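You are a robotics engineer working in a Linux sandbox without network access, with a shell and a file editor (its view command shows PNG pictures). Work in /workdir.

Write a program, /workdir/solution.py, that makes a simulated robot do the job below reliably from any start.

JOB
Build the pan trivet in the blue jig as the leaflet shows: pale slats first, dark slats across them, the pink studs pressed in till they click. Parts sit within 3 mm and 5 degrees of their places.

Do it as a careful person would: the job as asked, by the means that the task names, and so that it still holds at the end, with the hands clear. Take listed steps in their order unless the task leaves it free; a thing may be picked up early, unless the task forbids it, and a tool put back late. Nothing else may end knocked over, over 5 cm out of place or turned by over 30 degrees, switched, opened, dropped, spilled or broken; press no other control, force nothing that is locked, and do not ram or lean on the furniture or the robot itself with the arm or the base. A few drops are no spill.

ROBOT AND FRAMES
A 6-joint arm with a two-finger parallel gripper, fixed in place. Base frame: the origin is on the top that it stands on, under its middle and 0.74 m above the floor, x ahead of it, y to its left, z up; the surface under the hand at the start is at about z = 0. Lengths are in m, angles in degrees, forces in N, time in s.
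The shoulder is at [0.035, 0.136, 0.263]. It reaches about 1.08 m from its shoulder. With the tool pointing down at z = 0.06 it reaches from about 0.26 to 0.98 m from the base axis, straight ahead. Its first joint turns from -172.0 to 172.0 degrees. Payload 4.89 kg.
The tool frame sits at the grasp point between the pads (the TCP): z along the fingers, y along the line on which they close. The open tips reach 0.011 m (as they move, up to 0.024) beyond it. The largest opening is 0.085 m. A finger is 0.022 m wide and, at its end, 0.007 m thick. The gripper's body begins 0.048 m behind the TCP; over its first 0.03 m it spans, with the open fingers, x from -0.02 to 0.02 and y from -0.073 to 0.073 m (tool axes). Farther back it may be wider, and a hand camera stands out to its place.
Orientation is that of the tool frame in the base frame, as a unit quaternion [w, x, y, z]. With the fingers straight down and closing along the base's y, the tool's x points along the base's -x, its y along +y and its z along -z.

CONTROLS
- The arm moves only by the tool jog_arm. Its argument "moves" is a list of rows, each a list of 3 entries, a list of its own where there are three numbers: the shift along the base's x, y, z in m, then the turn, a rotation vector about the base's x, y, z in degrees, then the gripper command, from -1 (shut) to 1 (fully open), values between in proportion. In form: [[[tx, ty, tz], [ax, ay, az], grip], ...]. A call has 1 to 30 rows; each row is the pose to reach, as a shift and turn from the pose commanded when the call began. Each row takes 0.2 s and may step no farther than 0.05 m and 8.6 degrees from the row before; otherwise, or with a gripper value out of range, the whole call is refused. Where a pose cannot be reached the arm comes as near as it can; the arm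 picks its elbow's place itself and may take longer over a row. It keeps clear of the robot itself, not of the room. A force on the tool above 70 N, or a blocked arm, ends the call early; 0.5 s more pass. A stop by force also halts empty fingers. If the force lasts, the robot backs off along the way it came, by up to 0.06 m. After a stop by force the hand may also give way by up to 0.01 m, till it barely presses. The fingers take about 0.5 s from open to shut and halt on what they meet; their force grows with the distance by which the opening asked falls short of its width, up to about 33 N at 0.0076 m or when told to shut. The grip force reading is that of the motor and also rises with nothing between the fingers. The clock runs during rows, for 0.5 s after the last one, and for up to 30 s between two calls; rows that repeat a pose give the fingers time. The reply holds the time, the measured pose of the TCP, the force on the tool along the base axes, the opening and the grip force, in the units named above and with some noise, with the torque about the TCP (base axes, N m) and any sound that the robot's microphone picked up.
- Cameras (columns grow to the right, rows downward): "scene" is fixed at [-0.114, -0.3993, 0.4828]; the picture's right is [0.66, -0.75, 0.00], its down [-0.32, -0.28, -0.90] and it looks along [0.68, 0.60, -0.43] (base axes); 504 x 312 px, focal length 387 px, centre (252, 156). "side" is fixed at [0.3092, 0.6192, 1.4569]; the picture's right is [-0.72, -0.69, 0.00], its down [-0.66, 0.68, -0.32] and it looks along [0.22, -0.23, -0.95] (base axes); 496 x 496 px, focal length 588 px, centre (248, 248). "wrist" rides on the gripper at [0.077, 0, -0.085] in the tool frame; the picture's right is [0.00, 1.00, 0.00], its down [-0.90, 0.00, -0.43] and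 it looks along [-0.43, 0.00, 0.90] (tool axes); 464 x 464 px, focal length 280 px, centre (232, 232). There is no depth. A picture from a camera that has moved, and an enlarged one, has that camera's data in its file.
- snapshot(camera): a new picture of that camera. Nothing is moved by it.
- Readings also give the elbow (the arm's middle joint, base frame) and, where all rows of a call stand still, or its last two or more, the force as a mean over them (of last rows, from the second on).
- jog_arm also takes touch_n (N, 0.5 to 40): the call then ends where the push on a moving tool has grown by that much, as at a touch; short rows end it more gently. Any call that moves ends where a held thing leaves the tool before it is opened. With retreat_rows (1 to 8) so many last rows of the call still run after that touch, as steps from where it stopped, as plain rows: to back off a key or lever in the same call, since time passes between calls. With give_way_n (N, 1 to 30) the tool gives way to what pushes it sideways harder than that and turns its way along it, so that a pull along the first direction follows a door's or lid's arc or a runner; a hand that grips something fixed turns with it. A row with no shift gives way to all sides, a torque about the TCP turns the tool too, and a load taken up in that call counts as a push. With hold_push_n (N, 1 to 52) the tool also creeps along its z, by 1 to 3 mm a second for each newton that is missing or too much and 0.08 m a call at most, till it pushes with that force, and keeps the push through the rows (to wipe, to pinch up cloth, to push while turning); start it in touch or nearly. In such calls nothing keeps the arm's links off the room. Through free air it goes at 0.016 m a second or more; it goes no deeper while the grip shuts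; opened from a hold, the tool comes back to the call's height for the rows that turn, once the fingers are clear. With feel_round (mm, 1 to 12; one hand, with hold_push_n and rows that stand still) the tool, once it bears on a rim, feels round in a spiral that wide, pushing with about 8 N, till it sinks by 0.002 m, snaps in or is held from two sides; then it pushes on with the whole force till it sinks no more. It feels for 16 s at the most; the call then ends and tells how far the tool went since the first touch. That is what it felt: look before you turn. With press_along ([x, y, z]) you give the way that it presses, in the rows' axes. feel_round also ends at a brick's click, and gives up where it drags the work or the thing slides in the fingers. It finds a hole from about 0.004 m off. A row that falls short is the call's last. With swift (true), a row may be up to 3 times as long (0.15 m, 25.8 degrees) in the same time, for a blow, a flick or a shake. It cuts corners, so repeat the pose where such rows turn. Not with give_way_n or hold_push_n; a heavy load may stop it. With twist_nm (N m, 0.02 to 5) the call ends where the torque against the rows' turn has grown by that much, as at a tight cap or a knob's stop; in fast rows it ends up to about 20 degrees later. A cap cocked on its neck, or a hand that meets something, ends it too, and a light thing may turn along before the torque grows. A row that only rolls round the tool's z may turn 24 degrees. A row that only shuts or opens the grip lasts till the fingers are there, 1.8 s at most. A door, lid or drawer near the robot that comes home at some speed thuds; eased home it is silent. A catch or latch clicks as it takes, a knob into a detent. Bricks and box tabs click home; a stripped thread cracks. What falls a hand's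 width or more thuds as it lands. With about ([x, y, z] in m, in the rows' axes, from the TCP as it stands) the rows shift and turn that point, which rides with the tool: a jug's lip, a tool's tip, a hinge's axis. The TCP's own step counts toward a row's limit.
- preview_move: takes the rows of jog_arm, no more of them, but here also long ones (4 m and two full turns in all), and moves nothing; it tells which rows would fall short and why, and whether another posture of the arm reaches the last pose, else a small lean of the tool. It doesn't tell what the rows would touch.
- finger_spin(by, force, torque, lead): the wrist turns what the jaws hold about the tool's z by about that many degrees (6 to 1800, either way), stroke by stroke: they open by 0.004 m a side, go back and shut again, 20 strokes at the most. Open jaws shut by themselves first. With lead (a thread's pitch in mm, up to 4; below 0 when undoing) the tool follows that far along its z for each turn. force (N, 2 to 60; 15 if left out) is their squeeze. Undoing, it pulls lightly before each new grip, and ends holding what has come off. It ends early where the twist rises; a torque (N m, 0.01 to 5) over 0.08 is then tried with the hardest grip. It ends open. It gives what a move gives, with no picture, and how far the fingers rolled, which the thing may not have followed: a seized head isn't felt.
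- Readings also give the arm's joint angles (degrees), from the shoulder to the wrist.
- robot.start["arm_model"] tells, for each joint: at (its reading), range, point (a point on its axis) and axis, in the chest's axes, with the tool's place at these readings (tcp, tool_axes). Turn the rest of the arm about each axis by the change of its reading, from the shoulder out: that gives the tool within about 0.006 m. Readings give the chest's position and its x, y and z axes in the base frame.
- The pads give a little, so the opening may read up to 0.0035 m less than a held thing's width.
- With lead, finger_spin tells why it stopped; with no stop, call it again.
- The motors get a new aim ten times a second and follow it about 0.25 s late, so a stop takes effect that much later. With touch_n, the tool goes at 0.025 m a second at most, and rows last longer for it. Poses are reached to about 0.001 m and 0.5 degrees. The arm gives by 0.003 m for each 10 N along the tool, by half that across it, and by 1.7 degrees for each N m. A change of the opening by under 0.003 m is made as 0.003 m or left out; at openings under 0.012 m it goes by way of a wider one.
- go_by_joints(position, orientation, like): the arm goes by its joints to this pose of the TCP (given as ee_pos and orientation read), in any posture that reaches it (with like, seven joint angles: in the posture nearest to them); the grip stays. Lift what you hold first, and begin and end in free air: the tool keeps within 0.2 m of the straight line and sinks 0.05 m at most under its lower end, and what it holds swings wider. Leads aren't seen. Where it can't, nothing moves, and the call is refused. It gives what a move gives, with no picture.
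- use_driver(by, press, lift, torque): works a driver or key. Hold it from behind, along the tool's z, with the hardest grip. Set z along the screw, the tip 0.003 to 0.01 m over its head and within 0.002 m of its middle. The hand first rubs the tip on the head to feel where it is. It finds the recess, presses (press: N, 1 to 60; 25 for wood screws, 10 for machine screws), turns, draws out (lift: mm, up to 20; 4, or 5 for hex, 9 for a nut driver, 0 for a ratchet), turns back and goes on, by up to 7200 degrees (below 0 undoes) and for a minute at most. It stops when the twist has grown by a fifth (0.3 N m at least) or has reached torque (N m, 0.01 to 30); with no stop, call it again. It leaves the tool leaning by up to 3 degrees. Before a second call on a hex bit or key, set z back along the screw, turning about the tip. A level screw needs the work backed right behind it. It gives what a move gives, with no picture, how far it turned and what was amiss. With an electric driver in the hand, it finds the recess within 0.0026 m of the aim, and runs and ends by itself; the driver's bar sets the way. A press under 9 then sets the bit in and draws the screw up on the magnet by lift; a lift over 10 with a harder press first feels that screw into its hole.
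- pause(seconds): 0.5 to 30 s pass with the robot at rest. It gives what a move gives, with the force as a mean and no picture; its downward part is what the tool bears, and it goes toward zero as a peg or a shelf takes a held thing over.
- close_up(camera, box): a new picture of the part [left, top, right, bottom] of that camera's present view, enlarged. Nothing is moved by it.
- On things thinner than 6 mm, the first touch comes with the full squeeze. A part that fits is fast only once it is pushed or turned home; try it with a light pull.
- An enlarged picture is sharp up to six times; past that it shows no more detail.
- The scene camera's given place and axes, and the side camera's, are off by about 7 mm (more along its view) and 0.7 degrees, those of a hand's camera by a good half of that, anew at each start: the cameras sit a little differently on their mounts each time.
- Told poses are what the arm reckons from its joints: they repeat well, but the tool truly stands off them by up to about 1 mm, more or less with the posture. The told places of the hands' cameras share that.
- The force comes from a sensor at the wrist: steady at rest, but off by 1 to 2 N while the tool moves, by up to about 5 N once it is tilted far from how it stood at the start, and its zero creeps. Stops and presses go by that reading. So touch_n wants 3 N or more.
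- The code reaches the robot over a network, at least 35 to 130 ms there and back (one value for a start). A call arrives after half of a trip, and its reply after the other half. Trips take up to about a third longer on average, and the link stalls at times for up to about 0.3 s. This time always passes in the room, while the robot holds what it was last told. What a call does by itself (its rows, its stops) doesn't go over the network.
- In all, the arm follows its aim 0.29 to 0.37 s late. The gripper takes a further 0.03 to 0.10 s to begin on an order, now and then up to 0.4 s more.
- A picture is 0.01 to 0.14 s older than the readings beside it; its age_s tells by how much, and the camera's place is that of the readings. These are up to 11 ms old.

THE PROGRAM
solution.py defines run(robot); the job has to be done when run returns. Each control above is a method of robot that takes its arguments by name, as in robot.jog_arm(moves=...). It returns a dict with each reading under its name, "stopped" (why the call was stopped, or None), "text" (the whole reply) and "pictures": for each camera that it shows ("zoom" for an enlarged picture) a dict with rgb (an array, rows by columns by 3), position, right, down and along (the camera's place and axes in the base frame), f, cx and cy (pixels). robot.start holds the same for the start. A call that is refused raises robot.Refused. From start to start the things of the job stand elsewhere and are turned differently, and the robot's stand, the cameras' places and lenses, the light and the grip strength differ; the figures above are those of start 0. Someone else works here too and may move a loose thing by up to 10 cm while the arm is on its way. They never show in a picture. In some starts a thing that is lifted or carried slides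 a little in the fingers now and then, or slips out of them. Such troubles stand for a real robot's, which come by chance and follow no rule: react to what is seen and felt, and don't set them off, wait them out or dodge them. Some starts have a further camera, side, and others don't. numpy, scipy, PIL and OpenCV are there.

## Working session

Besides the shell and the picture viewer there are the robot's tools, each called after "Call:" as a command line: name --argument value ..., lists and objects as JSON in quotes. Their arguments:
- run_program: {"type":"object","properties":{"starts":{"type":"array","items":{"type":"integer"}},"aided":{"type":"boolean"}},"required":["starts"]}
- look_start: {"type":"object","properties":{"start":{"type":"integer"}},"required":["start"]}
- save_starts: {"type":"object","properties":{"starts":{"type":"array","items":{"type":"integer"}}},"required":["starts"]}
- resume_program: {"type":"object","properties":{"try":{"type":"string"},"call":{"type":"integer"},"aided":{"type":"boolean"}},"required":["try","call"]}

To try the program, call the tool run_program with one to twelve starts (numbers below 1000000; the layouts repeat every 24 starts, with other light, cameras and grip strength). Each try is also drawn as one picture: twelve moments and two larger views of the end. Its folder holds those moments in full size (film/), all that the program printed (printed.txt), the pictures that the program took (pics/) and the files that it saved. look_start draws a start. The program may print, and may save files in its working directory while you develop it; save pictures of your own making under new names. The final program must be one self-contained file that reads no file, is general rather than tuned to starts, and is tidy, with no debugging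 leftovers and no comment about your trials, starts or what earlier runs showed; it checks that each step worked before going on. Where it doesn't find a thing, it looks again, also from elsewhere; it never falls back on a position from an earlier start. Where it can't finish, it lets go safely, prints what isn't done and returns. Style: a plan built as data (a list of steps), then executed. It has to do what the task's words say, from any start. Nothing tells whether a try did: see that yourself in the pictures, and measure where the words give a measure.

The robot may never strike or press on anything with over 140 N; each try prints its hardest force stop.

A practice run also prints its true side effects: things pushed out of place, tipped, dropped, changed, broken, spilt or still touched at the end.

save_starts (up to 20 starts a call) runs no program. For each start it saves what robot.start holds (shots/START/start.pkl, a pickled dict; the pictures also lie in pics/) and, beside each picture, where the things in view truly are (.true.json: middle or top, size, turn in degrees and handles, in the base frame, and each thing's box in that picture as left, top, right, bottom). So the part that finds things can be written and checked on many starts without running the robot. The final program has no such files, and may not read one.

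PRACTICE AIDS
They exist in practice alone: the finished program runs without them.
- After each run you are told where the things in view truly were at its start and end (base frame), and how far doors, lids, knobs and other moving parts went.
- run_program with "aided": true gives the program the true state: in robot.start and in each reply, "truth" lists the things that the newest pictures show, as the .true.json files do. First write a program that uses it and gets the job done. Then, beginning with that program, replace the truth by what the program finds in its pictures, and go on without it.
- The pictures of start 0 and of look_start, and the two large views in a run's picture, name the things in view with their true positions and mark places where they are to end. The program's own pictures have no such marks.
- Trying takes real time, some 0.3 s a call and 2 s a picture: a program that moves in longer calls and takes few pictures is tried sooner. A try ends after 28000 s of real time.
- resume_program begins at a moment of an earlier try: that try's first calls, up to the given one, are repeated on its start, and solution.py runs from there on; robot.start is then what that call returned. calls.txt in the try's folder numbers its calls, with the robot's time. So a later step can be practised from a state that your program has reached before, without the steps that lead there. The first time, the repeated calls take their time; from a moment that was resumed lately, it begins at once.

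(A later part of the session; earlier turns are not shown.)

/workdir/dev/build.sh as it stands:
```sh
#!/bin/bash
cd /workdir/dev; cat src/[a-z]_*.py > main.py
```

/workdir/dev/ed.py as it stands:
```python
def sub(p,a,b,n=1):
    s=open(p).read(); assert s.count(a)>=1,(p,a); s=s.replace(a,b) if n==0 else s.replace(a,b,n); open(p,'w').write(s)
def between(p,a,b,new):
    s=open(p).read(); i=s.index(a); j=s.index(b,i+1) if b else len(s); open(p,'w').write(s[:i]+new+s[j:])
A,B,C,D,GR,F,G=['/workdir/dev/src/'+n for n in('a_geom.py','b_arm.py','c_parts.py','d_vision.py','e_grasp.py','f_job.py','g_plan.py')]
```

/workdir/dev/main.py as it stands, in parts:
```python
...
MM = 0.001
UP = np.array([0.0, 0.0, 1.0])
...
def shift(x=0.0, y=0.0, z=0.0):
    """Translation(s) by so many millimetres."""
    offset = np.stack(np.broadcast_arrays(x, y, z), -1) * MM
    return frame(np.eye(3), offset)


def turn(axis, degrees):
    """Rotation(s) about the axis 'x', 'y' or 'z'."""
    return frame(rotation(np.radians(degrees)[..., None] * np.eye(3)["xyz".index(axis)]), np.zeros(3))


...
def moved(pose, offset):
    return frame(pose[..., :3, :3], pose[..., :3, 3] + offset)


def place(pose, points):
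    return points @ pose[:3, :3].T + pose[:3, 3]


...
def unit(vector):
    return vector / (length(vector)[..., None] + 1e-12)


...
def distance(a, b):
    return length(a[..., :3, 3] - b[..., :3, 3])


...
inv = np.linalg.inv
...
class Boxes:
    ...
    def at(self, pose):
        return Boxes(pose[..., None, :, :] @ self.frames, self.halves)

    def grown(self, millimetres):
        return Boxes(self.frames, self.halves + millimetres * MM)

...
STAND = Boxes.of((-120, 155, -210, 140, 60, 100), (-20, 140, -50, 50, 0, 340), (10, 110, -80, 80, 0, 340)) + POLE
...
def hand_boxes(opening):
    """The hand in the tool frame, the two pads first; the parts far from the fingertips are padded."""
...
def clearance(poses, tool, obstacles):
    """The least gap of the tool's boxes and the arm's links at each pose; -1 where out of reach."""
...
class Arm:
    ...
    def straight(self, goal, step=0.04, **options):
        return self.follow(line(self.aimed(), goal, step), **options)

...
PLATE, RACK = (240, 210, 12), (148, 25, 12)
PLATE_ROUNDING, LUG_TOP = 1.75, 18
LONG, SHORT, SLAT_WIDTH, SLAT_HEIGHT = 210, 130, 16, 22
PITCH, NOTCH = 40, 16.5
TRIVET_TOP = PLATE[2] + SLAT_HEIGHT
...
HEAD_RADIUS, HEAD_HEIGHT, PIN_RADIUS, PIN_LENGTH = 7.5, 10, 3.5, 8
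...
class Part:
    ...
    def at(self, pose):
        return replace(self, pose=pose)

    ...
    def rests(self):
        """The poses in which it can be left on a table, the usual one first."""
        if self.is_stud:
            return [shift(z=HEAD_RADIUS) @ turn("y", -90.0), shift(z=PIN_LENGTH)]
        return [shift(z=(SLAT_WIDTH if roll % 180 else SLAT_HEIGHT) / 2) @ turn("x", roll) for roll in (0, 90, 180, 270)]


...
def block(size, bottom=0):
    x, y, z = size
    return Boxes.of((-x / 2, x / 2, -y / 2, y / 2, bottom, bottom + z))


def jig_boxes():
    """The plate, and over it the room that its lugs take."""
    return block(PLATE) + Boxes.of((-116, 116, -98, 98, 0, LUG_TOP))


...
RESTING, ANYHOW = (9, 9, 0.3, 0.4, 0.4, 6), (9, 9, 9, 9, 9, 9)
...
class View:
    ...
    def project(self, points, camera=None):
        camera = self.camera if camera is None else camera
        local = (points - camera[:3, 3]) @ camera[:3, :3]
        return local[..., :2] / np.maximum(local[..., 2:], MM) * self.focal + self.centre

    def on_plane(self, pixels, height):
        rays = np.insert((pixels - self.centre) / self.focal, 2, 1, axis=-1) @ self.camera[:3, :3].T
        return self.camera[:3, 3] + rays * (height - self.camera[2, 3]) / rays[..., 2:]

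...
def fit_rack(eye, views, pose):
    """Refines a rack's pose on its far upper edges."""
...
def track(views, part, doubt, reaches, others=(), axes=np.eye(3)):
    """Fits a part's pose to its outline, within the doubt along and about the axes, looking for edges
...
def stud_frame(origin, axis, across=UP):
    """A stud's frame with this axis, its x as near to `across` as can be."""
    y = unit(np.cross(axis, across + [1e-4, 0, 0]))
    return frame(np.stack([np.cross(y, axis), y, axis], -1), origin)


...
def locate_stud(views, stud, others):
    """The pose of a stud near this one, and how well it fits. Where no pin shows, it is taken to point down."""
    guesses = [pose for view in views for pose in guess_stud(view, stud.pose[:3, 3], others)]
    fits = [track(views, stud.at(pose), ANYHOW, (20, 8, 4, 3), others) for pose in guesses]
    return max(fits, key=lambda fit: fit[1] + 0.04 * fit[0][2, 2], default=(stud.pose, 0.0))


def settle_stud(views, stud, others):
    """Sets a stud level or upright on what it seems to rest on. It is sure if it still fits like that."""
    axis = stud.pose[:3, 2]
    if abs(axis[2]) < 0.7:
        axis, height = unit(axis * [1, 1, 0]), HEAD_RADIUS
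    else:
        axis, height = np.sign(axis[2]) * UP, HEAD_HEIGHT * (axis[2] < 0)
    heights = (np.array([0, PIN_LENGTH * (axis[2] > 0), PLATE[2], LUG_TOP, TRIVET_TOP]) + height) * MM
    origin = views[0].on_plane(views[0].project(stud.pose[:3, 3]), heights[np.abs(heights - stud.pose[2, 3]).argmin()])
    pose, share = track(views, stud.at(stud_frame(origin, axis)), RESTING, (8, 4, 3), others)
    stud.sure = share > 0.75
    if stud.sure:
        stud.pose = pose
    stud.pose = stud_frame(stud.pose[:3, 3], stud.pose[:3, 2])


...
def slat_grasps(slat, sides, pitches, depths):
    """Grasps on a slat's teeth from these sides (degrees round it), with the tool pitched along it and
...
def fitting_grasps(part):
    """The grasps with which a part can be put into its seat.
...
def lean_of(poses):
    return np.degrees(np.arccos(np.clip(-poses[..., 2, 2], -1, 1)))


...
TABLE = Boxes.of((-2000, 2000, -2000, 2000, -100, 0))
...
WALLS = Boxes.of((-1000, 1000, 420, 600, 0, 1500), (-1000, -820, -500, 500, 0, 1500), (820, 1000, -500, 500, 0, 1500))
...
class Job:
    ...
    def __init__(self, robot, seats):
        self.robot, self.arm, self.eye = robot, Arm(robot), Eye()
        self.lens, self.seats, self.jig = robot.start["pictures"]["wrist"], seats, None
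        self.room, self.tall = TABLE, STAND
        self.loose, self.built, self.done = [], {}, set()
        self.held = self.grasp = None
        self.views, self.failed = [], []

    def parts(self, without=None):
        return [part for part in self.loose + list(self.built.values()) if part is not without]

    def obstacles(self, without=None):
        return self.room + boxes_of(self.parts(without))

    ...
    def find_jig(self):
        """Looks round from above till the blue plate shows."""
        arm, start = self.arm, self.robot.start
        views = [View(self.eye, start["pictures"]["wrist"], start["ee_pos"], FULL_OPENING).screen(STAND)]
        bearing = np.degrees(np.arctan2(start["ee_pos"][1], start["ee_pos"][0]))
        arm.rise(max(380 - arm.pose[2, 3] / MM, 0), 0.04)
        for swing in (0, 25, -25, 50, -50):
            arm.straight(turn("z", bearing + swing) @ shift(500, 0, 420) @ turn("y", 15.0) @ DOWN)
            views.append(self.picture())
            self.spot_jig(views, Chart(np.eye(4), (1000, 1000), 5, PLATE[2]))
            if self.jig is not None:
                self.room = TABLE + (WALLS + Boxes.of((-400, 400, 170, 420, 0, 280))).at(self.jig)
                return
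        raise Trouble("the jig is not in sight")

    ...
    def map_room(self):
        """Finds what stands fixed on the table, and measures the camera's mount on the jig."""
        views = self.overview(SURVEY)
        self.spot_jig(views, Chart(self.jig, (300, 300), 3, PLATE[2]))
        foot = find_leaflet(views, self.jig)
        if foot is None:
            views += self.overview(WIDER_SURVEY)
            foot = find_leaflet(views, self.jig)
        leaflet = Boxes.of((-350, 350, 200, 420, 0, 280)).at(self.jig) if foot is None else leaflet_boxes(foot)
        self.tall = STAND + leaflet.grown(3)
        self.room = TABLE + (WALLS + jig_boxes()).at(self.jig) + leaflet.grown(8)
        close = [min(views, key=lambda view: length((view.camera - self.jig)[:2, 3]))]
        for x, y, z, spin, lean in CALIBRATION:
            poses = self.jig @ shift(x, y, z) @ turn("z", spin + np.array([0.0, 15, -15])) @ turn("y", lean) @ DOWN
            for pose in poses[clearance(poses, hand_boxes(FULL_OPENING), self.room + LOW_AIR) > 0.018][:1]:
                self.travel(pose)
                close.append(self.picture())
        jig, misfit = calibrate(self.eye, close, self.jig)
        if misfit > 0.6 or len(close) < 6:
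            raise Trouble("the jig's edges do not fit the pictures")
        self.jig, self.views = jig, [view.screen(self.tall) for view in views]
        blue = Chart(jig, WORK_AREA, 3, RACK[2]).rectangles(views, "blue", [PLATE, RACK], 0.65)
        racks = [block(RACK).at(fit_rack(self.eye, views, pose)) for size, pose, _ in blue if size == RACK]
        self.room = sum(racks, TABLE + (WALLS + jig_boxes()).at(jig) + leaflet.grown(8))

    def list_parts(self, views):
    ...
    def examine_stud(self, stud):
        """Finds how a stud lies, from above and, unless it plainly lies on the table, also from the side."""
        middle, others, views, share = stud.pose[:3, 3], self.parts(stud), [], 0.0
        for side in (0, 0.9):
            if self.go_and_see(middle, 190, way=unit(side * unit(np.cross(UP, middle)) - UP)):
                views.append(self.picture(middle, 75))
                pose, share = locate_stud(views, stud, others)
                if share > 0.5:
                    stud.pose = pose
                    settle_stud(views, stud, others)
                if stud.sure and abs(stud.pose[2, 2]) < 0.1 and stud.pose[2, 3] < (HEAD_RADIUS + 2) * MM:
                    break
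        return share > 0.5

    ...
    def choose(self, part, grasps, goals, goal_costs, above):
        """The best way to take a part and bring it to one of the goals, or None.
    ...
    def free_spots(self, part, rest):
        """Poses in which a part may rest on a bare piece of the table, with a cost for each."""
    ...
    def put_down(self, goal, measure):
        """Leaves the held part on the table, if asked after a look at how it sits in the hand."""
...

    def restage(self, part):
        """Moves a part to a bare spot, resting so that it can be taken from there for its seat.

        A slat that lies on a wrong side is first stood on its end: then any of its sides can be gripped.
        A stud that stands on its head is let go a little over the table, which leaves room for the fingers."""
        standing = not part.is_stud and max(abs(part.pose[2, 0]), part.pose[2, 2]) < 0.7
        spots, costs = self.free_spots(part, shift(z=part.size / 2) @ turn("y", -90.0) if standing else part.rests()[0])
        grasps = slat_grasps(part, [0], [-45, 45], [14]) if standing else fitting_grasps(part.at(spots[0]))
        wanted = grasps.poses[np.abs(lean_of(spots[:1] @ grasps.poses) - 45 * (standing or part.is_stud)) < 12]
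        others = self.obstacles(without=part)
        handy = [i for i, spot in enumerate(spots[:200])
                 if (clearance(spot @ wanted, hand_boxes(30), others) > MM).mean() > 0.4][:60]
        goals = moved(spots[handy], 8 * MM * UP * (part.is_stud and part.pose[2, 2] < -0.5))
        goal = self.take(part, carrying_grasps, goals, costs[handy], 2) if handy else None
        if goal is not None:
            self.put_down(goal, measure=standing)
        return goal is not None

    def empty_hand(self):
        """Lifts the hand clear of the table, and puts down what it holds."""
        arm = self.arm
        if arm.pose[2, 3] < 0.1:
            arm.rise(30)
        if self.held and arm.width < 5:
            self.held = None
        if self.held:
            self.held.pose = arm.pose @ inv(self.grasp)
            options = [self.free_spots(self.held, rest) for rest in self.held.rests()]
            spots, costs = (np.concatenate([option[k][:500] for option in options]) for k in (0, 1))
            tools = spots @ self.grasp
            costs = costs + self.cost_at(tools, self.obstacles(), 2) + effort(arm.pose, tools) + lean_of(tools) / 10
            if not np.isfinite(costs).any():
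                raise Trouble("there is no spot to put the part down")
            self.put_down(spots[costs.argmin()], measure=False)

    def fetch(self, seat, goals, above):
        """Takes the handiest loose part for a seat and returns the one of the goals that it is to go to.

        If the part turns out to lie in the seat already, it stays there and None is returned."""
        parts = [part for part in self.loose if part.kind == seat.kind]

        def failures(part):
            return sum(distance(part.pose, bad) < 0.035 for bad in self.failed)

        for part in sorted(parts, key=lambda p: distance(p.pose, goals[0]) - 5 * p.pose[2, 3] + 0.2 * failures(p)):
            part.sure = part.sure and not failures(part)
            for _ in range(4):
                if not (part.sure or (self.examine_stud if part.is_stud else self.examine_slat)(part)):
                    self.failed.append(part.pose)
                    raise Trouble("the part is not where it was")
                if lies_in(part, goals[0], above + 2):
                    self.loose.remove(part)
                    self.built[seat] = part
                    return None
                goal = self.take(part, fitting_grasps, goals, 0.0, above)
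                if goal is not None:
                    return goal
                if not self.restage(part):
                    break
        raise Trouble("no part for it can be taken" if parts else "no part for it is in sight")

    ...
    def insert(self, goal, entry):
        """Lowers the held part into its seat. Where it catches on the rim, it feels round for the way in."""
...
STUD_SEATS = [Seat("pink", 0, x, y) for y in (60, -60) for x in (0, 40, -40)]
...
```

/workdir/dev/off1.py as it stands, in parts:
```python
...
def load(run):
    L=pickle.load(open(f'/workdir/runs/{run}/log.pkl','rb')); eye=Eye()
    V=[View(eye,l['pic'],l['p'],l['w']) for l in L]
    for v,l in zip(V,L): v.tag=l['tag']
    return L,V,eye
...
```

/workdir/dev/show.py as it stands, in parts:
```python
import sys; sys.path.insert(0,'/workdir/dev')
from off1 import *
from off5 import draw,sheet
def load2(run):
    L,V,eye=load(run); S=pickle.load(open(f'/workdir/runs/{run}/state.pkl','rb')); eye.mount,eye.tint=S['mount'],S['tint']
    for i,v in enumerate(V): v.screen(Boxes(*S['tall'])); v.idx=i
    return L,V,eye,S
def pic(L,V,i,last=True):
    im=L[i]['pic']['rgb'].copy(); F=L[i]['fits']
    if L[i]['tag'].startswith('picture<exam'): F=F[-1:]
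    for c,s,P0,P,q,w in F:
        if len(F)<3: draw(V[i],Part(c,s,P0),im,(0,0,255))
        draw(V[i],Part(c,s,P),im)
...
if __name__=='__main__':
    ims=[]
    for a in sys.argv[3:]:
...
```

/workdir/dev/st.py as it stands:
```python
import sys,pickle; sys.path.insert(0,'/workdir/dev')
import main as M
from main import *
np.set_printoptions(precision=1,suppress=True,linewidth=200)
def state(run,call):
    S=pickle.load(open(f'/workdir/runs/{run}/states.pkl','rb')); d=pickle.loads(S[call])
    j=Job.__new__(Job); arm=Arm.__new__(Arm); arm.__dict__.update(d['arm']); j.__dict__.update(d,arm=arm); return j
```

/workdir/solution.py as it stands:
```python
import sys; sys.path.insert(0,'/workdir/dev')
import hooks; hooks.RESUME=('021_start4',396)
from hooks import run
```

View /workdir/runs/023_start4/film.png

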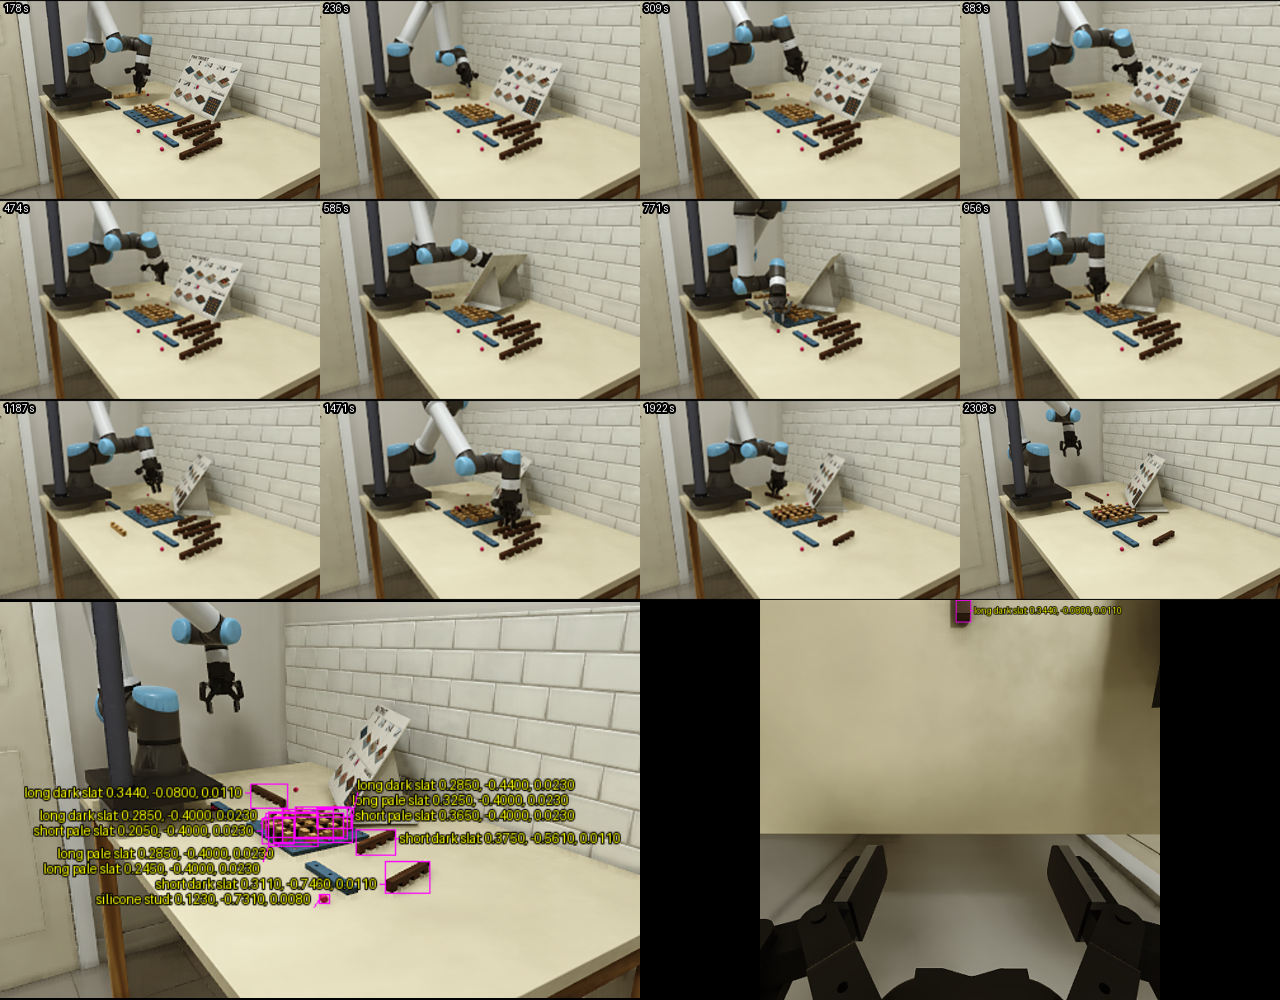

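```bash
cd /workdir && printf "import sys; sys.path.insert(0,'/workdir/dev')\nfrom hooks import run\n" > solution.py
```

```text
(no output)
```

Call:
run_program --starts '[4,7,0,1,5,6]'

```text
start 4: the program ran to its end; ended at 778 s after 379 calls; force stops 0; side effects: none; picture: runs/024_start4/film.png
truly, at the start (base frame, m): long pale slat middle [0.337, -0.226, 0.011], turned -9.0 degrees; short pale slat middle [0.295, -0.175, 0.011], turned 0.0 degrees; long pale slat middle [0.369, -0.132, 0.011], turned -6.0 degrees; long pale slat middle [0.384, 0.057, 0.011], turned -169.0 degrees; short pale slat middle [0.313, -0.017, 0.011], turned -4.0 degrees; short dark slat middle [0.372, -0.553, 0.011], turned 22.0 degrees; long dark slat middle [0.344, -0.636, 0.011], turned 5.0 degrees; long dark slat middle [0.356, -0.684, 0.011], turned 5.0 degrees; short dark slat middle [0.311, -0.746, 0.011], turned 16.0 degrees; long dark slat middle [0.245, -0.809, 0.011], turned 7.0 degrees; silicone stud middle [0.458, -0.056, 0.008], turned 43.0 degrees; silicone stud middle [0.446, -0.288, 0.008], turned 137.0 degrees; silicone stud middle [0.128, -0.543, 0.008], turned -119.0 degrees; silicone stud middle [0.185, -0.66, 0.013], turned -90.0 degrees; silicone stud middle [0.123, -0.731, 0.008], turned 73.0 degrees; leaflet middle [0.592, -0.421, 0.133], turned -95.0 degrees
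truly, at the end (base frame, m): long pale slat middle [0.285, -0.4, 0.023], turned -90.0 degrees; short pale slat middle [0.365, -0.4, 0.023], turned -90.0 degrees; long pale slat middle [0.325, -0.4, 0.023], turned -90.0 degrees; long pale slat middle [0.245, -0.4, 0.023], turned 90.0 degrees; short pale slat middle [0.205, -0.4, 0.023], turned -90.0 degrees; short dark slat middle [0.285, -0.48, 0.023], turned 0.0 degrees; long dark slat middle [0.285, -0.4, 0.023], turned 0.0 degrees; long dark slat middle [0.285, -0.44, 0.023], turned 0.0 degrees; short dark slat middle [0.285, -0.32, 0.023], turned 0.0 degrees; long dark slat middle [0.284, -0.359, 0.023], turned 0.0 degrees; silicone stud middle [0.224, -0.359, 0.035], turned 0.0 degrees; silicone stud middle [0.225, -0.4, 0.035], turned -125.0 degrees; silicone stud middle [0.345, -0.4, 0.035], turned 78.0 degrees; silicone stud middle [0.344, -0.359, 0.035], turned -175.0 degrees; silicone stud middle [0.345, -0.44, 0.035], turned -94.0 degrees; silicone stud middle [0.225, -0.44, 0.035], turned -115.0 degrees
the trivet is built

start 7: the program ran to its end; ended at 728 s after 373 calls; force stops 0; side effects: none; picture: runs/024_start7/film.png
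truly, at the start (base frame, m): long pale slat middle [0.502, -0.028, 0.011], turned 45.0 degrees; short pale slat middle [0.524, 0.042, 0.011], turned 46.0 degrees; long pale slat middle [0.441, 0.054, 0.011], turned 50.0 degrees; long pale slat middle [0.396, 0.078, 0.011], turned 45.0 degrees; short pale slat middle [0.213, 0.058, 0.011], turned -145.0 degrees; short dark slat middle [0.75, -0.255, 0.011], turned 40.0 degrees; long dark slat middle [0.774, -0.321, 0.011], turned 39.0 degrees; long dark slat middle [0.817, -0.364, 0.011], turned 42.0 degrees; short dark slat middle [0.837, -0.399, 0.011], turned 43.0 degrees; long dark slat middle [0.865, -0.431, 0.011], turned 42.0 degrees; silicone stud middle [0.254, -0.135, 0.008], turned 155.0 degrees; silicone stud middle [0.336, -0.074, 0.013], turned -45.0 degrees; silicone stud middle [0.628, 0.018, 0.008], turned -80.0 degrees; silicone stud middle [0.515, -0.313, 0.008], turned 151.0 degrees; silicone stud middle [0.588, -0.464, 0.008], turned 148.0 degrees; silicone stud middle [1.029, -0.358, 0.008], turned 134.0 degrees
truly, at the end (base frame, m): long pale slat middle [0.591, -0.188, 0.023], turned -45.0 degrees; short pale slat middle [0.647, -0.131, 0.023], turned -45.0 degrees; long pale slat middle [0.619, -0.16, 0.023], turned -45.0 degrees; long pale slat middle [0.562, -0.216, 0.023], turned -45.0 degrees; short pale slat middle [0.534, -0.244, 0.023], turned 135.0 degrees; short dark slat middle [0.647, -0.244, 0.023], turned 45.0 degrees; long dark slat middle [0.591, -0.188, 0.023], turned 45.0 degrees; long dark slat middle [0.619, -0.216, 0.023], turned 45.0 degrees; short dark slat middle [0.534, -0.131, 0.023], turned 45.0 degrees; long dark slat middle [0.563, -0.159, 0.023], turned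 45.0 degrees; silicone stud middle [0.576, -0.259, 0.035], turned -149.0 degrees; silicone stud middle [0.605, -0.117, 0.035], turned 5.0 degrees; silicone stud middle [0.633, -0.146, 0.035], turned -147.0 degrees; silicone stud middle [0.661, -0.174, 0.035], turned 102.0 degrees; silicone stud middle [0.548, -0.231, 0.035], turned -139.0 degrees; silicone stud middle [0.52, -0.202, 0.035], turned 8.0 degrees
the trivet is built

start 0: the program ran to its end; ended at 988 s after 517 calls; force stops 0; side effects: none; picture: runs/024_start0/film.png
truly, at the start (base frame, m): long pale slat middle [0.787, 0.313, 0.011], turned -51.0 degrees; short pale slat middle [0.819, 0.356, 0.011], turned -47.0 degrees; long pale slat middle [0.859, 0.379, 0.011], turned -49.0 degrees; long pale slat middle [0.843, 0.603, 0.011], turned 141.0 degrees; short pale slat middle [0.903, 0.441, 0.011], turned -24.0 degrees; short dark slat middle [0.525, 0.074, 0.011], turned -50.0 degrees; long dark slat middle [0.511, 0.019, 0.011], turned -48.0 degrees; long dark slat middle [0.489, -0.028, 0.011], turned -40.0 degrees; short dark slat middle [0.405, -0.024, 0.011], turned -54.0 degrees; long dark slat middle [0.363, -0.058, 0.011], turned -50.0 degrees; silicone stud middle [0.742, 0.58, 0.008], turned -143.0 degrees; silicone stud middle [0.631, 0.467, 0.008], turned -47.0 degrees; silicone stud middle [0.78, 0.256, 0.008], turned 166.0 degrees; silicone stud middle [0.576, 0.337, 0.008], turned 177.0 degrees; silicone stud middle [0.379, 0.082, 0.008], turned 103.0 degrees; silicone stud middle [0.356, -0.164, 0.008], turned -13.0 degrees
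truly, at the end (base frame, m): long pale slat middle [0.626, 0.223, 0.023], turned -135.0 degrees; short pale slat middle [0.683, 0.166, 0.023], turned -135.0 degrees; long pale slat middle [0.654, 0.195, 0.023], turned -135.0 degrees; long pale slat middle [0.598, 0.251, 0.023], turned -135.0 degrees; short pale slat middle [0.57, 0.279, 0.023], turned -135.0 degrees; short dark slat middle [0.569, 0.166, 0.023], turned -45.0 degrees; long dark slat middle [0.626, 0.223, 0.023], turned -45.0 degrees; long dark slat middle [0.598, 0.195, 0.023], turned -45.0 degrees; short dark slat middle [0.683, 0.279, 0.023], turned -45.0 degrees; long dark slat middle [0.655, 0.251, 0.023], turned -45.0 degrees; silicone stud middle [0.584, 0.265, 0.035], turned 168.0 degrees; silicone stud middle [0.698, 0.209, 0.035], turned -150.0 degrees; silicone stud middle [0.668, 0.18, 0.035], turned -101.0 degrees; silicone stud middle [0.641, 0.153, 0.035], turned -116.0 degrees; silicone stud middle [0.518, 0.149, 0.009], turned 58.0 degrees; silicone stud middle [0.556, 0.238, 0.035], turned -145.0 degrees
lay the long pale slat at (0, -40): the part slipped out of the fingers
press in the stud at (0, -60): the part slipped out of the fingers
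press in the stud at (-40, -60): no part for it can be taken
press in the stud at (-40, -60): no part for it can be taken
press in the stud at (-40, -60): no part for it can be taken
press in the stud at (-40, -60): no part for it can be taken
press in the stud at (-40, -60): no part for it can be taken
press in the stud at (-40, -60): no part for it can be taken
not done: press in the stud at (-40, -60)

start 1: the program ran to its end; ended at 826 s after 403 calls; force stops 0; side effects: none; picture: runs/024_start1/film.png
truly, at the start (base frame, m): long pale slat middle [0.483, -0.053, 0.011], turned 57.0 degrees; short pale slat middle [0.402, -0.038, 0.011], turned 45.0 degrees; long pale slat middle [0.396, 0.007, 0.011], turned 45.0 degrees; long pale slat middle [0.382, 0.044, 0.011], turned 47.0 degrees; short pale slat middle [0.329, 0.132, 0.011], turned -62.0 degrees; short dark slat middle [0.664, -0.336, 0.011], turned 45.0 degrees; long dark slat middle [0.783, -0.313, 0.011], turned 37.0 degrees; long dark slat middle [0.832, -0.345, 0.011], turned 40.0 degrees; short dark slat middle [0.792, -0.445, 0.011], turned 45.0 degrees; long dark slat middle [0.838, -0.458, 0.011], turned 43.0 degrees; silicone stud middle [0.2, -0.086, 0.008], turned -18.0 degrees; silicone stud middle [0.327, -0.097, 0.008], turned -22.0 degrees; silicone stud middle [0.403, -0.314, 0.008], turned 126.0 degrees; silicone stud middle [0.668, -0.389, 0.008], turned -35.0 degrees; silicone stud middle [0.66, -0.503, 0.008], turned 76.0 degrees; silicone stud middle [0.918, -0.438, 0.008], turned 158.0 degrees
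truly, at the end (base frame, m): long pale slat middle [0.555, -0.223, 0.023], turned -45.0 degrees; short pale slat middle [0.611, -0.166, 0.023], turned -45.0 degrees; long pale slat middle [0.583, -0.195, 0.023], turned 135.0 degrees; long pale slat middle [0.526, -0.251, 0.023], turned -45.0 degrees; short pale slat middle [0.498, -0.279, 0.023], turned -45.0 degrees; short dark slat middle [0.612, -0.279, 0.023], turned 45.0 degrees; long dark slat middle [0.555, -0.223, 0.023], turned 45.0 degrees; long dark slat middle [0.583, -0.251, 0.023], turned 45.0 degrees; short dark slat middle [0.498, -0.166, 0.023], turned 45.0 degrees; long dark slat middle [0.526, -0.195, 0.023], turned 45.0 degrees; silicone stud middle [0.541, -0.293, 0.035], turned 93.0 degrees; silicone stud middle [0.569, -0.153, 0.035], turned 126.0 degrees; silicone stud middle [0.626, -0.208, 0.035], turned 89.0 degrees; silicone stud middle [0.598, -0.18, 0.035], turned -137.0 degrees; silicone stud middle [0.513, -0.265, 0.035], turned 35.0 degrees; silicone stud middle [0.484, -0.238, 0.035], turned -154.0 degrees
the trivet is built

start 5: the program ran to its end; ended at 767 s after 388 calls; force stops 0; side effects: none; picture: runs/024_start5/film.png
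truly, at the start (base frame, m): long pale slat middle [0.304, -0.327, 0.011], turned 9.0 degrees; short pale slat middle [0.31, -0.267, 0.011], turned 12.0 degrees; long pale slat middle [0.391, -0.214, 0.011], turned 2.0 degrees; long pale slat middle [0.335, -0.175, 0.011], turned 0.0 degrees; short pale slat middle [0.37, -0.107, 0.011], turned -36.0 degrees; short dark slat middle [0.247, -0.664, 0.011], turned -9.0 degrees; long dark slat middle [0.343, -0.72, 0.011], turned -7.0 degrees; long dark slat middle [0.341, -0.776, 0.011], turned 6.0 degrees; short dark slat middle [0.185, -0.86, 0.011], turned 30.0 degrees; long dark slat middle [0.399, -0.889, 0.011], turned 12.0 degrees; silicone stud middle [0.223, -0.106, 0.008], turned 175.0 degrees; silicone stud middle [0.185, -0.24, 0.013], turned -90.0 degrees; silicone stud middle [0.164, -0.558, 0.008], turned 123.0 degrees; silicone stud middle [0.087, -0.566, 0.008], turned 155.0 degrees; silicone stud middle [0.185, -0.76, 0.013], turned -90.0 degrees; silicone stud middle [0.214, -0.803, 0.008], turned -60.0 degrees
truly, at the end (base frame, m): long pale slat middle [0.285, -0.5, 0.023], turned 90.0 degrees; short pale slat middle [0.365, -0.5, 0.023], turned 90.0 degrees; long pale slat middle [0.325, -0.5, 0.023], turned -90.0 degrees; long pale slat middle [0.245, -0.5, 0.023], turned -90.0 degrees; short pale slat middle [0.205, -0.5, 0.023], turned -90.0 degrees; short dark slat middle [0.285, -0.58, 0.023], turned 0.0 degrees; long dark slat middle [0.285, -0.5, 0.023], turned 0.0 degrees; long dark slat middle [0.285, -0.54, 0.023], turned 0.0 degrees; short dark slat middle [0.285, -0.42, 0.023], turned 0.0 degrees; long dark slat middle [0.284, -0.459, 0.023], turned 0.0 degrees; silicone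 stud middle [0.224, -0.459, 0.035], turned 3.0 degrees; silicone stud middle [0.344, -0.459, 0.035], turned -39.0 degrees; silicone stud middle [0.345, -0.5, 0.035], turned -77.0 degrees; silicone stud middle [0.225, -0.5, 0.035], turned 60.0 degrees; silicone stud middle [0.345, -0.54, 0.035], turned -98.0 degrees; silicone stud middle [0.225, -0.54, 0.035], turned 6.0 degrees
the trivet is built

start 6: the program ran to its end; ended at 7 s after 4 calls; force stops 0; side effects: none; picture: runs/024_start6/film.png
truly, at the start (base frame, m): long pale slat middle [0.32, -0.321, 0.011], turned -1.0 degrees; short pale slat middle [0.324, -0.27, 0.011], turned -5.0 degrees; long pale slat middle [0.328, -0.225, 0.011], turned 4.0 degrees; long pale slat middle [0.363, -0.158, 0.011], turned 1.0 degrees; short pale slat middle [0.295, -0.125, 0.011], turned 0.0 degrees; short dark slat middle [0.328, -0.685, 0.011], turned -5.0 degrees; long dark slat middle [0.319, -0.725, 0.011], turned 0.0 degrees; long dark slat middle [0.346, -0.782, 0.011], turned -2.0 degrees; short dark slat middle [0.323, -0.847, 0.011], turned 1.0 degrees; long dark slat middle [0.345, -0.916, 0.011], turned -14.0 degrees; silicone stud middle [0.185, -0.24, 0.013], turned -90.0 degrees; silicone stud middle [0.24, -0.367, 0.008], turned -128.0 degrees; silicone stud middle [0.099, -0.489, 0.008], turned -42.0 degrees; silicone stud middle [0.018, -0.71, 0.008], turned -81.0 degrees; silicone stud middle [0.165, -0.892, 0.008], turned 30.0 degrees
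truly, at the end (base frame, m): long pale slat middle [0.32, -0.321, 0.011], turned -1.0 degrees; short pale slat middle [0.324, -0.27, 0.011], turned -5.0 degrees; long pale slat middle [0.328, -0.225, 0.011], turned 4.0 degrees; long pale slat middle [0.363, -0.158, 0.011], turned 1.0 degrees; short pale slat middle [0.295, -0.125, 0.011], turned 0.0 degrees; short dark slat middle [0.328, -0.685, 0.011], turned -5.0 degrees; long dark slat middle [0.319, -0.725, 0.011], turned 0.0 degrees; long dark slat middle [0.346, -0.782, 0.011], turned -2.0 degrees; short dark slat middle [0.323, -0.847, 0.011], turned 1.0 degrees; long dark slat middle [0.345, -0.916, 0.011], turned -14.0 degrees; silicone stud middle [0.185, -0.24, 0.013], turned -90.0 degrees; silicone stud middle [0.24, -0.367, 0.008], turned -128.0 degrees; silicone stud middle [0.099, -0.489, 0.008], turned -42.0 degrees; silicone stud middle [0.018, -0.71, 0.008], turned -81.0 degrees; silicone stud middle [0.165, -0.892, 0.008], turned 30.0 degrees
map the table: there is no free way for the arm
map the table: there is no free way for the arm
map the table: there is no free way for the arm
map the table: there is no free way for the arm
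map the table: there is no free way for the arm
map the table: there is no free way for the arm
not done: map the table; find the loose parts; lay the long pale slat at (0, 0); lay the long pale slat at (0, 40); lay the long pale slat at (0, -40); lay the short pale slat at (0, 80); lay the short pale slat at (0, -80); check the pale slats; lay the long dark slat at (0, 0); lay the long dark slat at (40, 0); lay the long dark slat at (-40, 0); lay the short dark slat at (80, 0); lay the short dark slat at (-80, 0); check the dark slats; press in the stud at (0, 60); press in the stud at (40, 60); press in the stud at (-40, 60); press in the stud at (0, -60); press in the stud at (40, -60); press in the stud at (-40, -60); check the trivet
```

```bash
cd /workdir && grep -a -A14 "TROUBLE the part slipped" runs/024_start0/trace.txt | cut -c1-200 | tail -16; tail -14 runs/024_start0/trace.txt | cut -c1-200; head -5 runs/024_start6/trace.txt | cut -c1-700
```

```text
--
TROUBLE the part slipped out of the fingers call 337
STEP find the loose parts t670 real574 call 337
    parts [66, 67, 68, 69, 70] pi0(127,-24,7)0 pi0(-337,-169,7)0 pi0(464,81,7)0
STEP press in the stud at (0, -60) t683 real582 call 347
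    track 71 settle_stud<examine_stud<fetch pink 0 d [-0.1 -0.   0.   0.  -0.   0.7] q1.00 at [128.4 -24.6   0.1]
    track 71 settle_stud<examine_stud<fetch pink 0 d [ 0.1 -0.1  1.7  0.3  0.6 -2.1] q0.95 at [128.5 -24.7   1.7]
    examined 72 ('pink', 0) [128.5 -24.7   1.7  -0.5  -0.6 -74.8] z [0. 0. 1.] True True
    choose None pink [128.5 -24.7   1.7]
    choose None pink [128.5 -24.7   1.7]
    track 73 settle_stud<examine_stud<fetch pink 0 d [-0.1  0.   0.1  0.  -0.2 -0. ] q0.99 at [-334.1 -170.3    7.5]
    examined 73 ('pink', 0) [-334.1 -170.3    7.5   -6.2  -90.    -6.1] z [ 1. -0. -0.] True True
    choose None pink [-334.1 -170.3    7.5]
    choose pink open 30 lean 0/0 camup 0.0 tip [-2.  0.  3.] t6.3
    track 74 take<restage<fetch pink 0 d [-0.2  0.4 -0.2 -0.2 -0.1  0. ] q1.00 at [-333.9 -170.     7.2]
    choose pink open 30 lean 0/0 camup 0.0 tip [-2.  0.  3.] t4.3
TROUBLE no part for it can be taken call 486
STEP find the loose parts t943 real826 call 486
    parts [113, 114, 115, 116, 117] pi0(127,-24,7)0
STEP press in the stud at (-40, -60) t957 real836 call 497
    track 118 settle_stud<examine_stud<fetch pink 0 d [-0.1  0.   0.   0.  -0.  -0.3] q1.00 at [128.5 -24.7   0.1]
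    track 118 settle_stud<examine_stud<fetch pink 0 d [ 0.  -0.1  1.5  0.5  0.  -0.1] q0.93 at [128.4 -24.7   1.6]
    examined 119 ('pink', 0) [ 128.4  -24.7    1.6   -0.6   -0.3 -134.4] z [0. 0. 1.] True True
    choose None pink [128.4 -24.7   1.6]
    choose None pink [128.4 -24.7   1.6]
TROUBLE no part for it can be taken call 501
STEP find the loose parts t965 real843 call 501
    parts [120, 121, 122, 123, 124] pi0(127,-24,7)0
STEP check the trivet t979 real853 call 512
END t988 real860 mount [-1.4  2.6  3.6  0.1  0.   0.1]
STEP find the jig t0 real0 call 0
STEP map the table t5 real4 call 3
    TRAVEL there is no free way for the arm goal [ 286.  -195.8  337.2  -99.4 -129.5  -17.5] is [ -27.8 -499.5  419.7 -122.7 -116.2  -16.2] ang 18.8 q [-69.3 -18.5 118.4  80.   88.1   5.4] time_s: 4.9 | ee_pos: [-0.0278, -0.4995, 0.4197] | orientation: [-0.089, 0.72, 0.682, 0.095] | force: [0.5, -0.1, 0.0] | ft_torque: [0.02, 0.05, 0.0] | gripper_width: 0.0851 | grip_force: 0.0 | joint angles: [-112.9, 8.7, 0.0, 82.0, 76.7, 94.9, -19.2] | elbow: [0.041, -0.0622, 0.683] | joints allow a turn about the tool's z of: [190.0, -150.0] | chest position: [-0.0001, -0.0001, 0.263] | chest axes: [[1.0, 0.0, 0.0], [0.0, 1.0, 0.0], [0.0, 0.0, 1.0]]
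TROUBLE there is no free way for the arm call 3
STEP map the table t5 real4 call 3
```

```bash
cd /workdir && python3 dev/show.py 3 1.0 024_start0:115,118,119 024_start6:0,1; python3 - <<'EOF'
import pickle,glob,numpy as np
for s in range(24):
    d=pickle.load(open(f'/workdir/shots/{s}/start.pkl','rb')); k=[k for k in d if 'joint' in k][0]
    print(s,d['ee_pos'],d[k])
EOF
```

```text
0 [0.4977, 0.2176, 0.3377] [10.5, -0.9, 0.0, 106.9, 106.0, 90.0, 10.4]
1 [0.4813, -0.3215, 0.2736] [-52.0, 7.9, 0.0, 107.5, 115.4, 90.0, -52.0]
2 [0.4667, -0.1566, 0.3087] [-39.0, -7.3, 0.0, 117.3, 110.1, 89.9, -39.1]
3 [0.5792, 0.0368, 0.2584] [-10.8, 7.6, 0.0, 110.3, 118.0, 90.1, -10.8]
4 [0.6208, -0.1582, 0.3033] [-29.0, 13.3, 0.0, 96.2, 109.6, 90.0, -29.1]
5 [0.2004, -0.582, 0.2998] [-89.4, 15.5, 0.0, 93.9, 109.5, 90.0, -89.3]
6 [-0.031, -0.5594, 0.3408] [-112.9, 9.7, 0.0, 95.0, 104.7, 90.0, -112.9]
7 [0.4211, -0.3891, 0.3118] [-61.7, 6.0, 0.0, 103.7, 109.7, 90.0, -61.7]
8 [0.3004, -0.5368, 0.2449] [-79.0, 17.2, 0.0, 100.5, 117.8, 90.0, -79.0]
9 [0.5688, -0.0894, 0.2766] [-25.0, 6.0, 0.0, 109.2, 115.2, 90.0, -25.1]
10 [0.5073, 0.2178, 0.3425] [10.4, 0.1, 0.0, 105.2, 105.4, 90.1, 10.4]
11 [0.4538, -0.2707, 0.3057] [-50.8, -1.1, 0.0, 112.1, 111.1, 90.0, -50.9]
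12 [0.2434, -0.4366, 0.28] [-83.6, -0.1, 0.0, 115.2, 115.1, 90.0, -83.6]
13 [0.597, -0.2388, 0.2461] [-37.1, 17.0, 0.0, 100.5, 117.6, 90.1, -37.1]
14 [0.3461, -0.5245, 0.3266] [-74.3, 14.3, 0.0, 91.4, 105.7, 90.0, -74.3]
15 [0.635, 0.1226, 0.3363] [-1.1, 12.7, 0.0, 92.0, 104.6, 90.0, -1.1]
16 [0.2712, -0.3999, 0.2666] [-79.4, -2.3, 0.0, 119.4, 117.1, 90.0, -79.4]
17 [0.4056, -0.3886, 0.2973] [-63.3, 5.3, 0.0, 106.8, 112.0, 90.0, -63.3]
18 [0.3797, -0.2431, 0.2986] [-56.7, -12.0, 0.0, 122.6, 110.6, 90.0, -56.7]
19 [0.3714, -0.1179, 0.3353] [-44.4, -25.1, 0.0, 125.5, 100.3, 90.0, -44.4]
20 [0.3863, -0.2366, 0.2667] [-55.4, -9.7, 0.0, 125.9, 116.2, 90.0, -55.4]
21 [0.4533, -0.2019, 0.267] [-44.7, -3.5, 0.0, 120.6, 117.2, 90.1, -44.8]
22 [0.5078, 0.0239, 0.2931] [-14.4, -4.6, 0.0, 117.4, 112.8, 89.9, -14.4]
23 [0.4975, -0.3852, 0.2696] [-54.6, 15.0, 0.0, 99.4, 114.4, 90.0, -54.7]
```

View /workdir/dev/a.png

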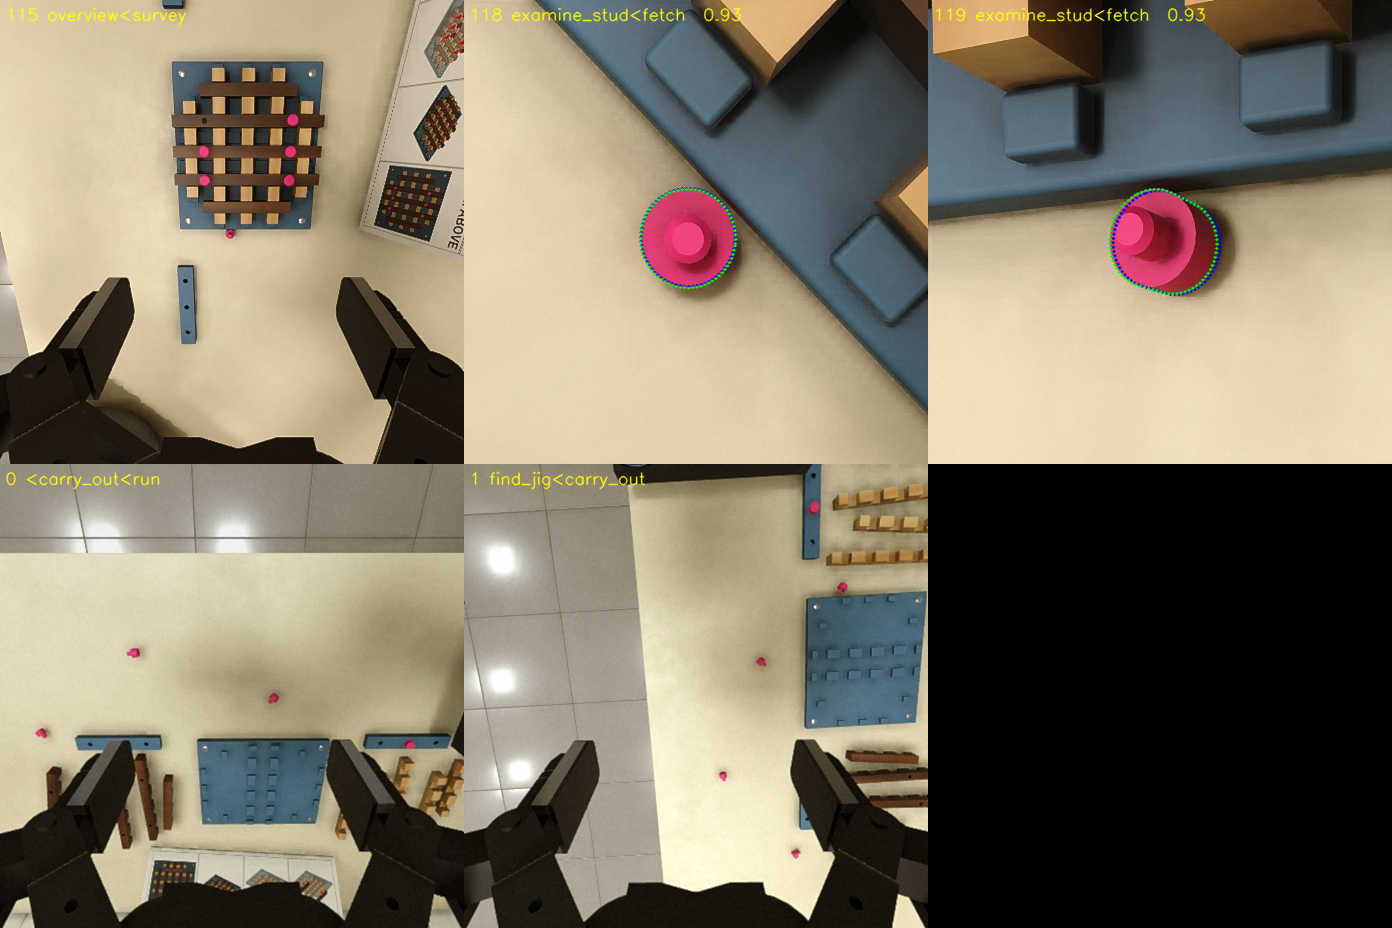

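```bash
cd /workdir && cat > /tmp/e.py <<'EOF'
import sys; sys.path.insert(0,'/workdir/dev')
from ed import *
sub(F,'arm.straight(turn("z", bearing + swing) @','arm.straight(turn("z", max(bearing + swing, -75.0)) @')
sub(F,'''        self.room, self.tall = TABLE, STAND
''','''        self.room, self.tall, self.holes = TABLE, STAND, None
''')
sub(F,'''        racks = [block(RACK).at(fit_rack(self.eye, views, pose)) for size, pose, _ in blue if size == RACK]
        self.room = sum(racks, TABLE + (WALLS + jig_boxes()).at(jig) + leaflet.grown(8))
''','''        racks = [fit_rack(self.eye, views, pose) for size, pose, _ in blue if size == RACK]
        self.room = sum((block(RACK).at(rack) for rack in racks), TABLE + (WALLS + jig_boxes()).at(jig) + leaflet.grown(8))
        self.holes = np.array([rack @ shift(x, 0, RACK[2]) for rack in racks for x in RACK_HOLES]
                              + [seat.pose(jig) for seat in self.seats if seat.colour == "pink"])
''')
sub(C,'PLATE_ROUNDING, LUG_TOP = 1.75, 18\n','PLATE_ROUNDING, LUG_TOP, RACK_HOLES = 1.75, 18, (-50, 0, 50)\n')
sub(F,'for side in (0, 0.9):','for side in (0, 1.2):')
sub(F,'''                    stud.pose = pose
                    settle_stud(views, stud, others)
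''','''                    stud.pose = pose
                    settle_stud(views, stud, others, self.holes)
''')
between(D,'def settle_stud',None,'''def settle_stud(views, stud, others, holes):
    """Sets a stud level or upright on what it seems to rest on. It is sure if it still fits like that.

    Its pin can point down only in one of the holes or with its tip on the table."""
    axis, tops = stud.pose[:3, 2], np.array([0, PLATE[2], LUG_TOP, TRIVET_TOP])
    if axis[2] > 0.7 and distance(stud.pose, holes).min() > 8 * MM and abs(stud.pose[2, 3] / MM - PIN_LENGTH) > 2.5:
        stud.pose, axis = stud.pose @ shift(z=HEAD_HEIGHT) @ turn("x", 180.0), -axis
    if axis[2] > 0.7:
        axis, heights = UP, np.array([PIN_LENGTH, RACK[2], TRIVET_TOP])
    elif axis[2] < -0.7:
        axis, heights = -UP, tops + HEAD_HEIGHT
    else:
        axis, heights = unit(axis * [1, 1, 0]), tops + HEAD_RADIUS
    height = heights[np.abs(heights * MM - stud.pose[2, 3]).argmin()] * MM
    origin = views[0].on_plane(views[0].project(stud.pose[:3, 3]), height)
    pose, share = track(views, stud.at(stud_frame(origin, axis)), RESTING, (8, 4, 3), others)
    stud.sure = share > 0.75
    if stud.sure:
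        stud.pose = pose
    stud.pose = stud_frame(stud.pose[:3, 3], stud.pose[:3, 2])
''')
sub(C,'''            return [shift(z=HEAD_RADIUS) @ turn("y", -90.0), shift(z=PIN_LENGTH)]''',
'''            return [shift(z=HEAD_RADIUS) @ turn("y", -90.0), shift(z=PIN_LENGTH), shift(z=HEAD_HEIGHT) @ turn("x", 180.0)]''')
between(F,'    def restage','    def empty_hand','''    def restage(self, part):
        """Moves a part to a bare spot, resting so that it can be taken from there for its seat.

        A slat that lies on a wrong side is first stood on its end: then any of its sides can be gripped.
        A stud that stands on its head is let go a little over the table, which leaves room for the fingers.
        What has no room to be turned is moved as it lies."""
        standing = not part.is_stud and max(abs(part.pose[2, 0]), part.pose[2, 2]) < 0.7
        spots, costs = self.free_spots(part, shift(z=part.size / 2) @ turn("y", -90.0) if standing else part.rests()[0])
        grasps = slat_grasps(part, [0], [-45, 45], [14]) if standing else fitting_grasps(part.at(spots[0]))
        wanted = grasps.poses[np.abs(lean_of(spots[:1] @ grasps.poses) - 45 * (standing or part.is_stud)) < 12]
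        others = self.obstacles(without=part)
        handy = [i for i, spot in enumerate(spots[:200])
                 if (clearance(spot @ wanted, hand_boxes(30), others) > MM).mean() > 0.4][:60]
        goals = moved(spots[handy], 8 * MM * UP * (part.is_stud and part.pose[2, 2] < -0.5))
        goal = self.take(part, carrying_grasps, goals, costs[handy], 2) if handy else None
        if goal is None:
            spots, costs = self.free_spots(part, max(part.rests(), key=lambda rest: rest[2, :3] @ part.pose[2, :3]))
            apart = np.nonzero(distance(spots, part.pose) > 0.04)[0][:100]
            goal, standing = self.take(part, carrying_grasps, spots[apart], costs[apart], 2), False
        if goal is not None:
            self.put_down(goal, measure=standing)
        return goal is not None

''')
sub(F,'for _ in range(4):\n                if not (part.sure','for _ in range(5):\n                if not (part.sure')
EOF
python3 /tmp/e.py; dev/build.sh; cat > /tmp/b.py <<'EOF'
import sys,time; sys.path.insert(0,'/workdir/dev')
from st import *
from show import load2
j=state('024_start0',497); L,V,eye,S=load2('024_start0'); p=j.loose[0]; j.failed=[]
holes=np.array([s.pose(j.jig) for s in STUD_SEATS])
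for views in ([V[118]],[V[118],V[119]]):
    p.pose,sh=locate_stud(views,p,j.parts(p)); print(sh,p.pose[2]*[1,1,1,1000]); settle_stud(views,p,j.parts(p),holes); print(p.sure,p.pose[2]*[1,1,1,1000])
def take(part,g,goals,costs,above):
    t=time.time(); k=j.choose(part,g(part),goals,costs,above)
    print(len(goals),'%.1f'%(time.time()-t),k and (lean_of(k.tool),lean_of(k.goal@k.grasp),k.opening,place(inv(k.tool),place(p.pose,np.array([0,0,.003])))*1000)); return None
j.take=take; j.restage(p)
EOF
python3 /tmp/b.py
```

```text
1.0 [ 0.  -0.   1.   1.9]
True [ 0. -0. -1. 10.]
0.9256756756756757 [-0.   0.   1.   1.5]
True [ 0.  -0.  -1.  10.5]
60 0.9 None
100 3.7 (np.float64(8.537736462515939e-07), np.float64(0.25700729749988144), 30, array([ 6. , -0. , 18.7]))
```

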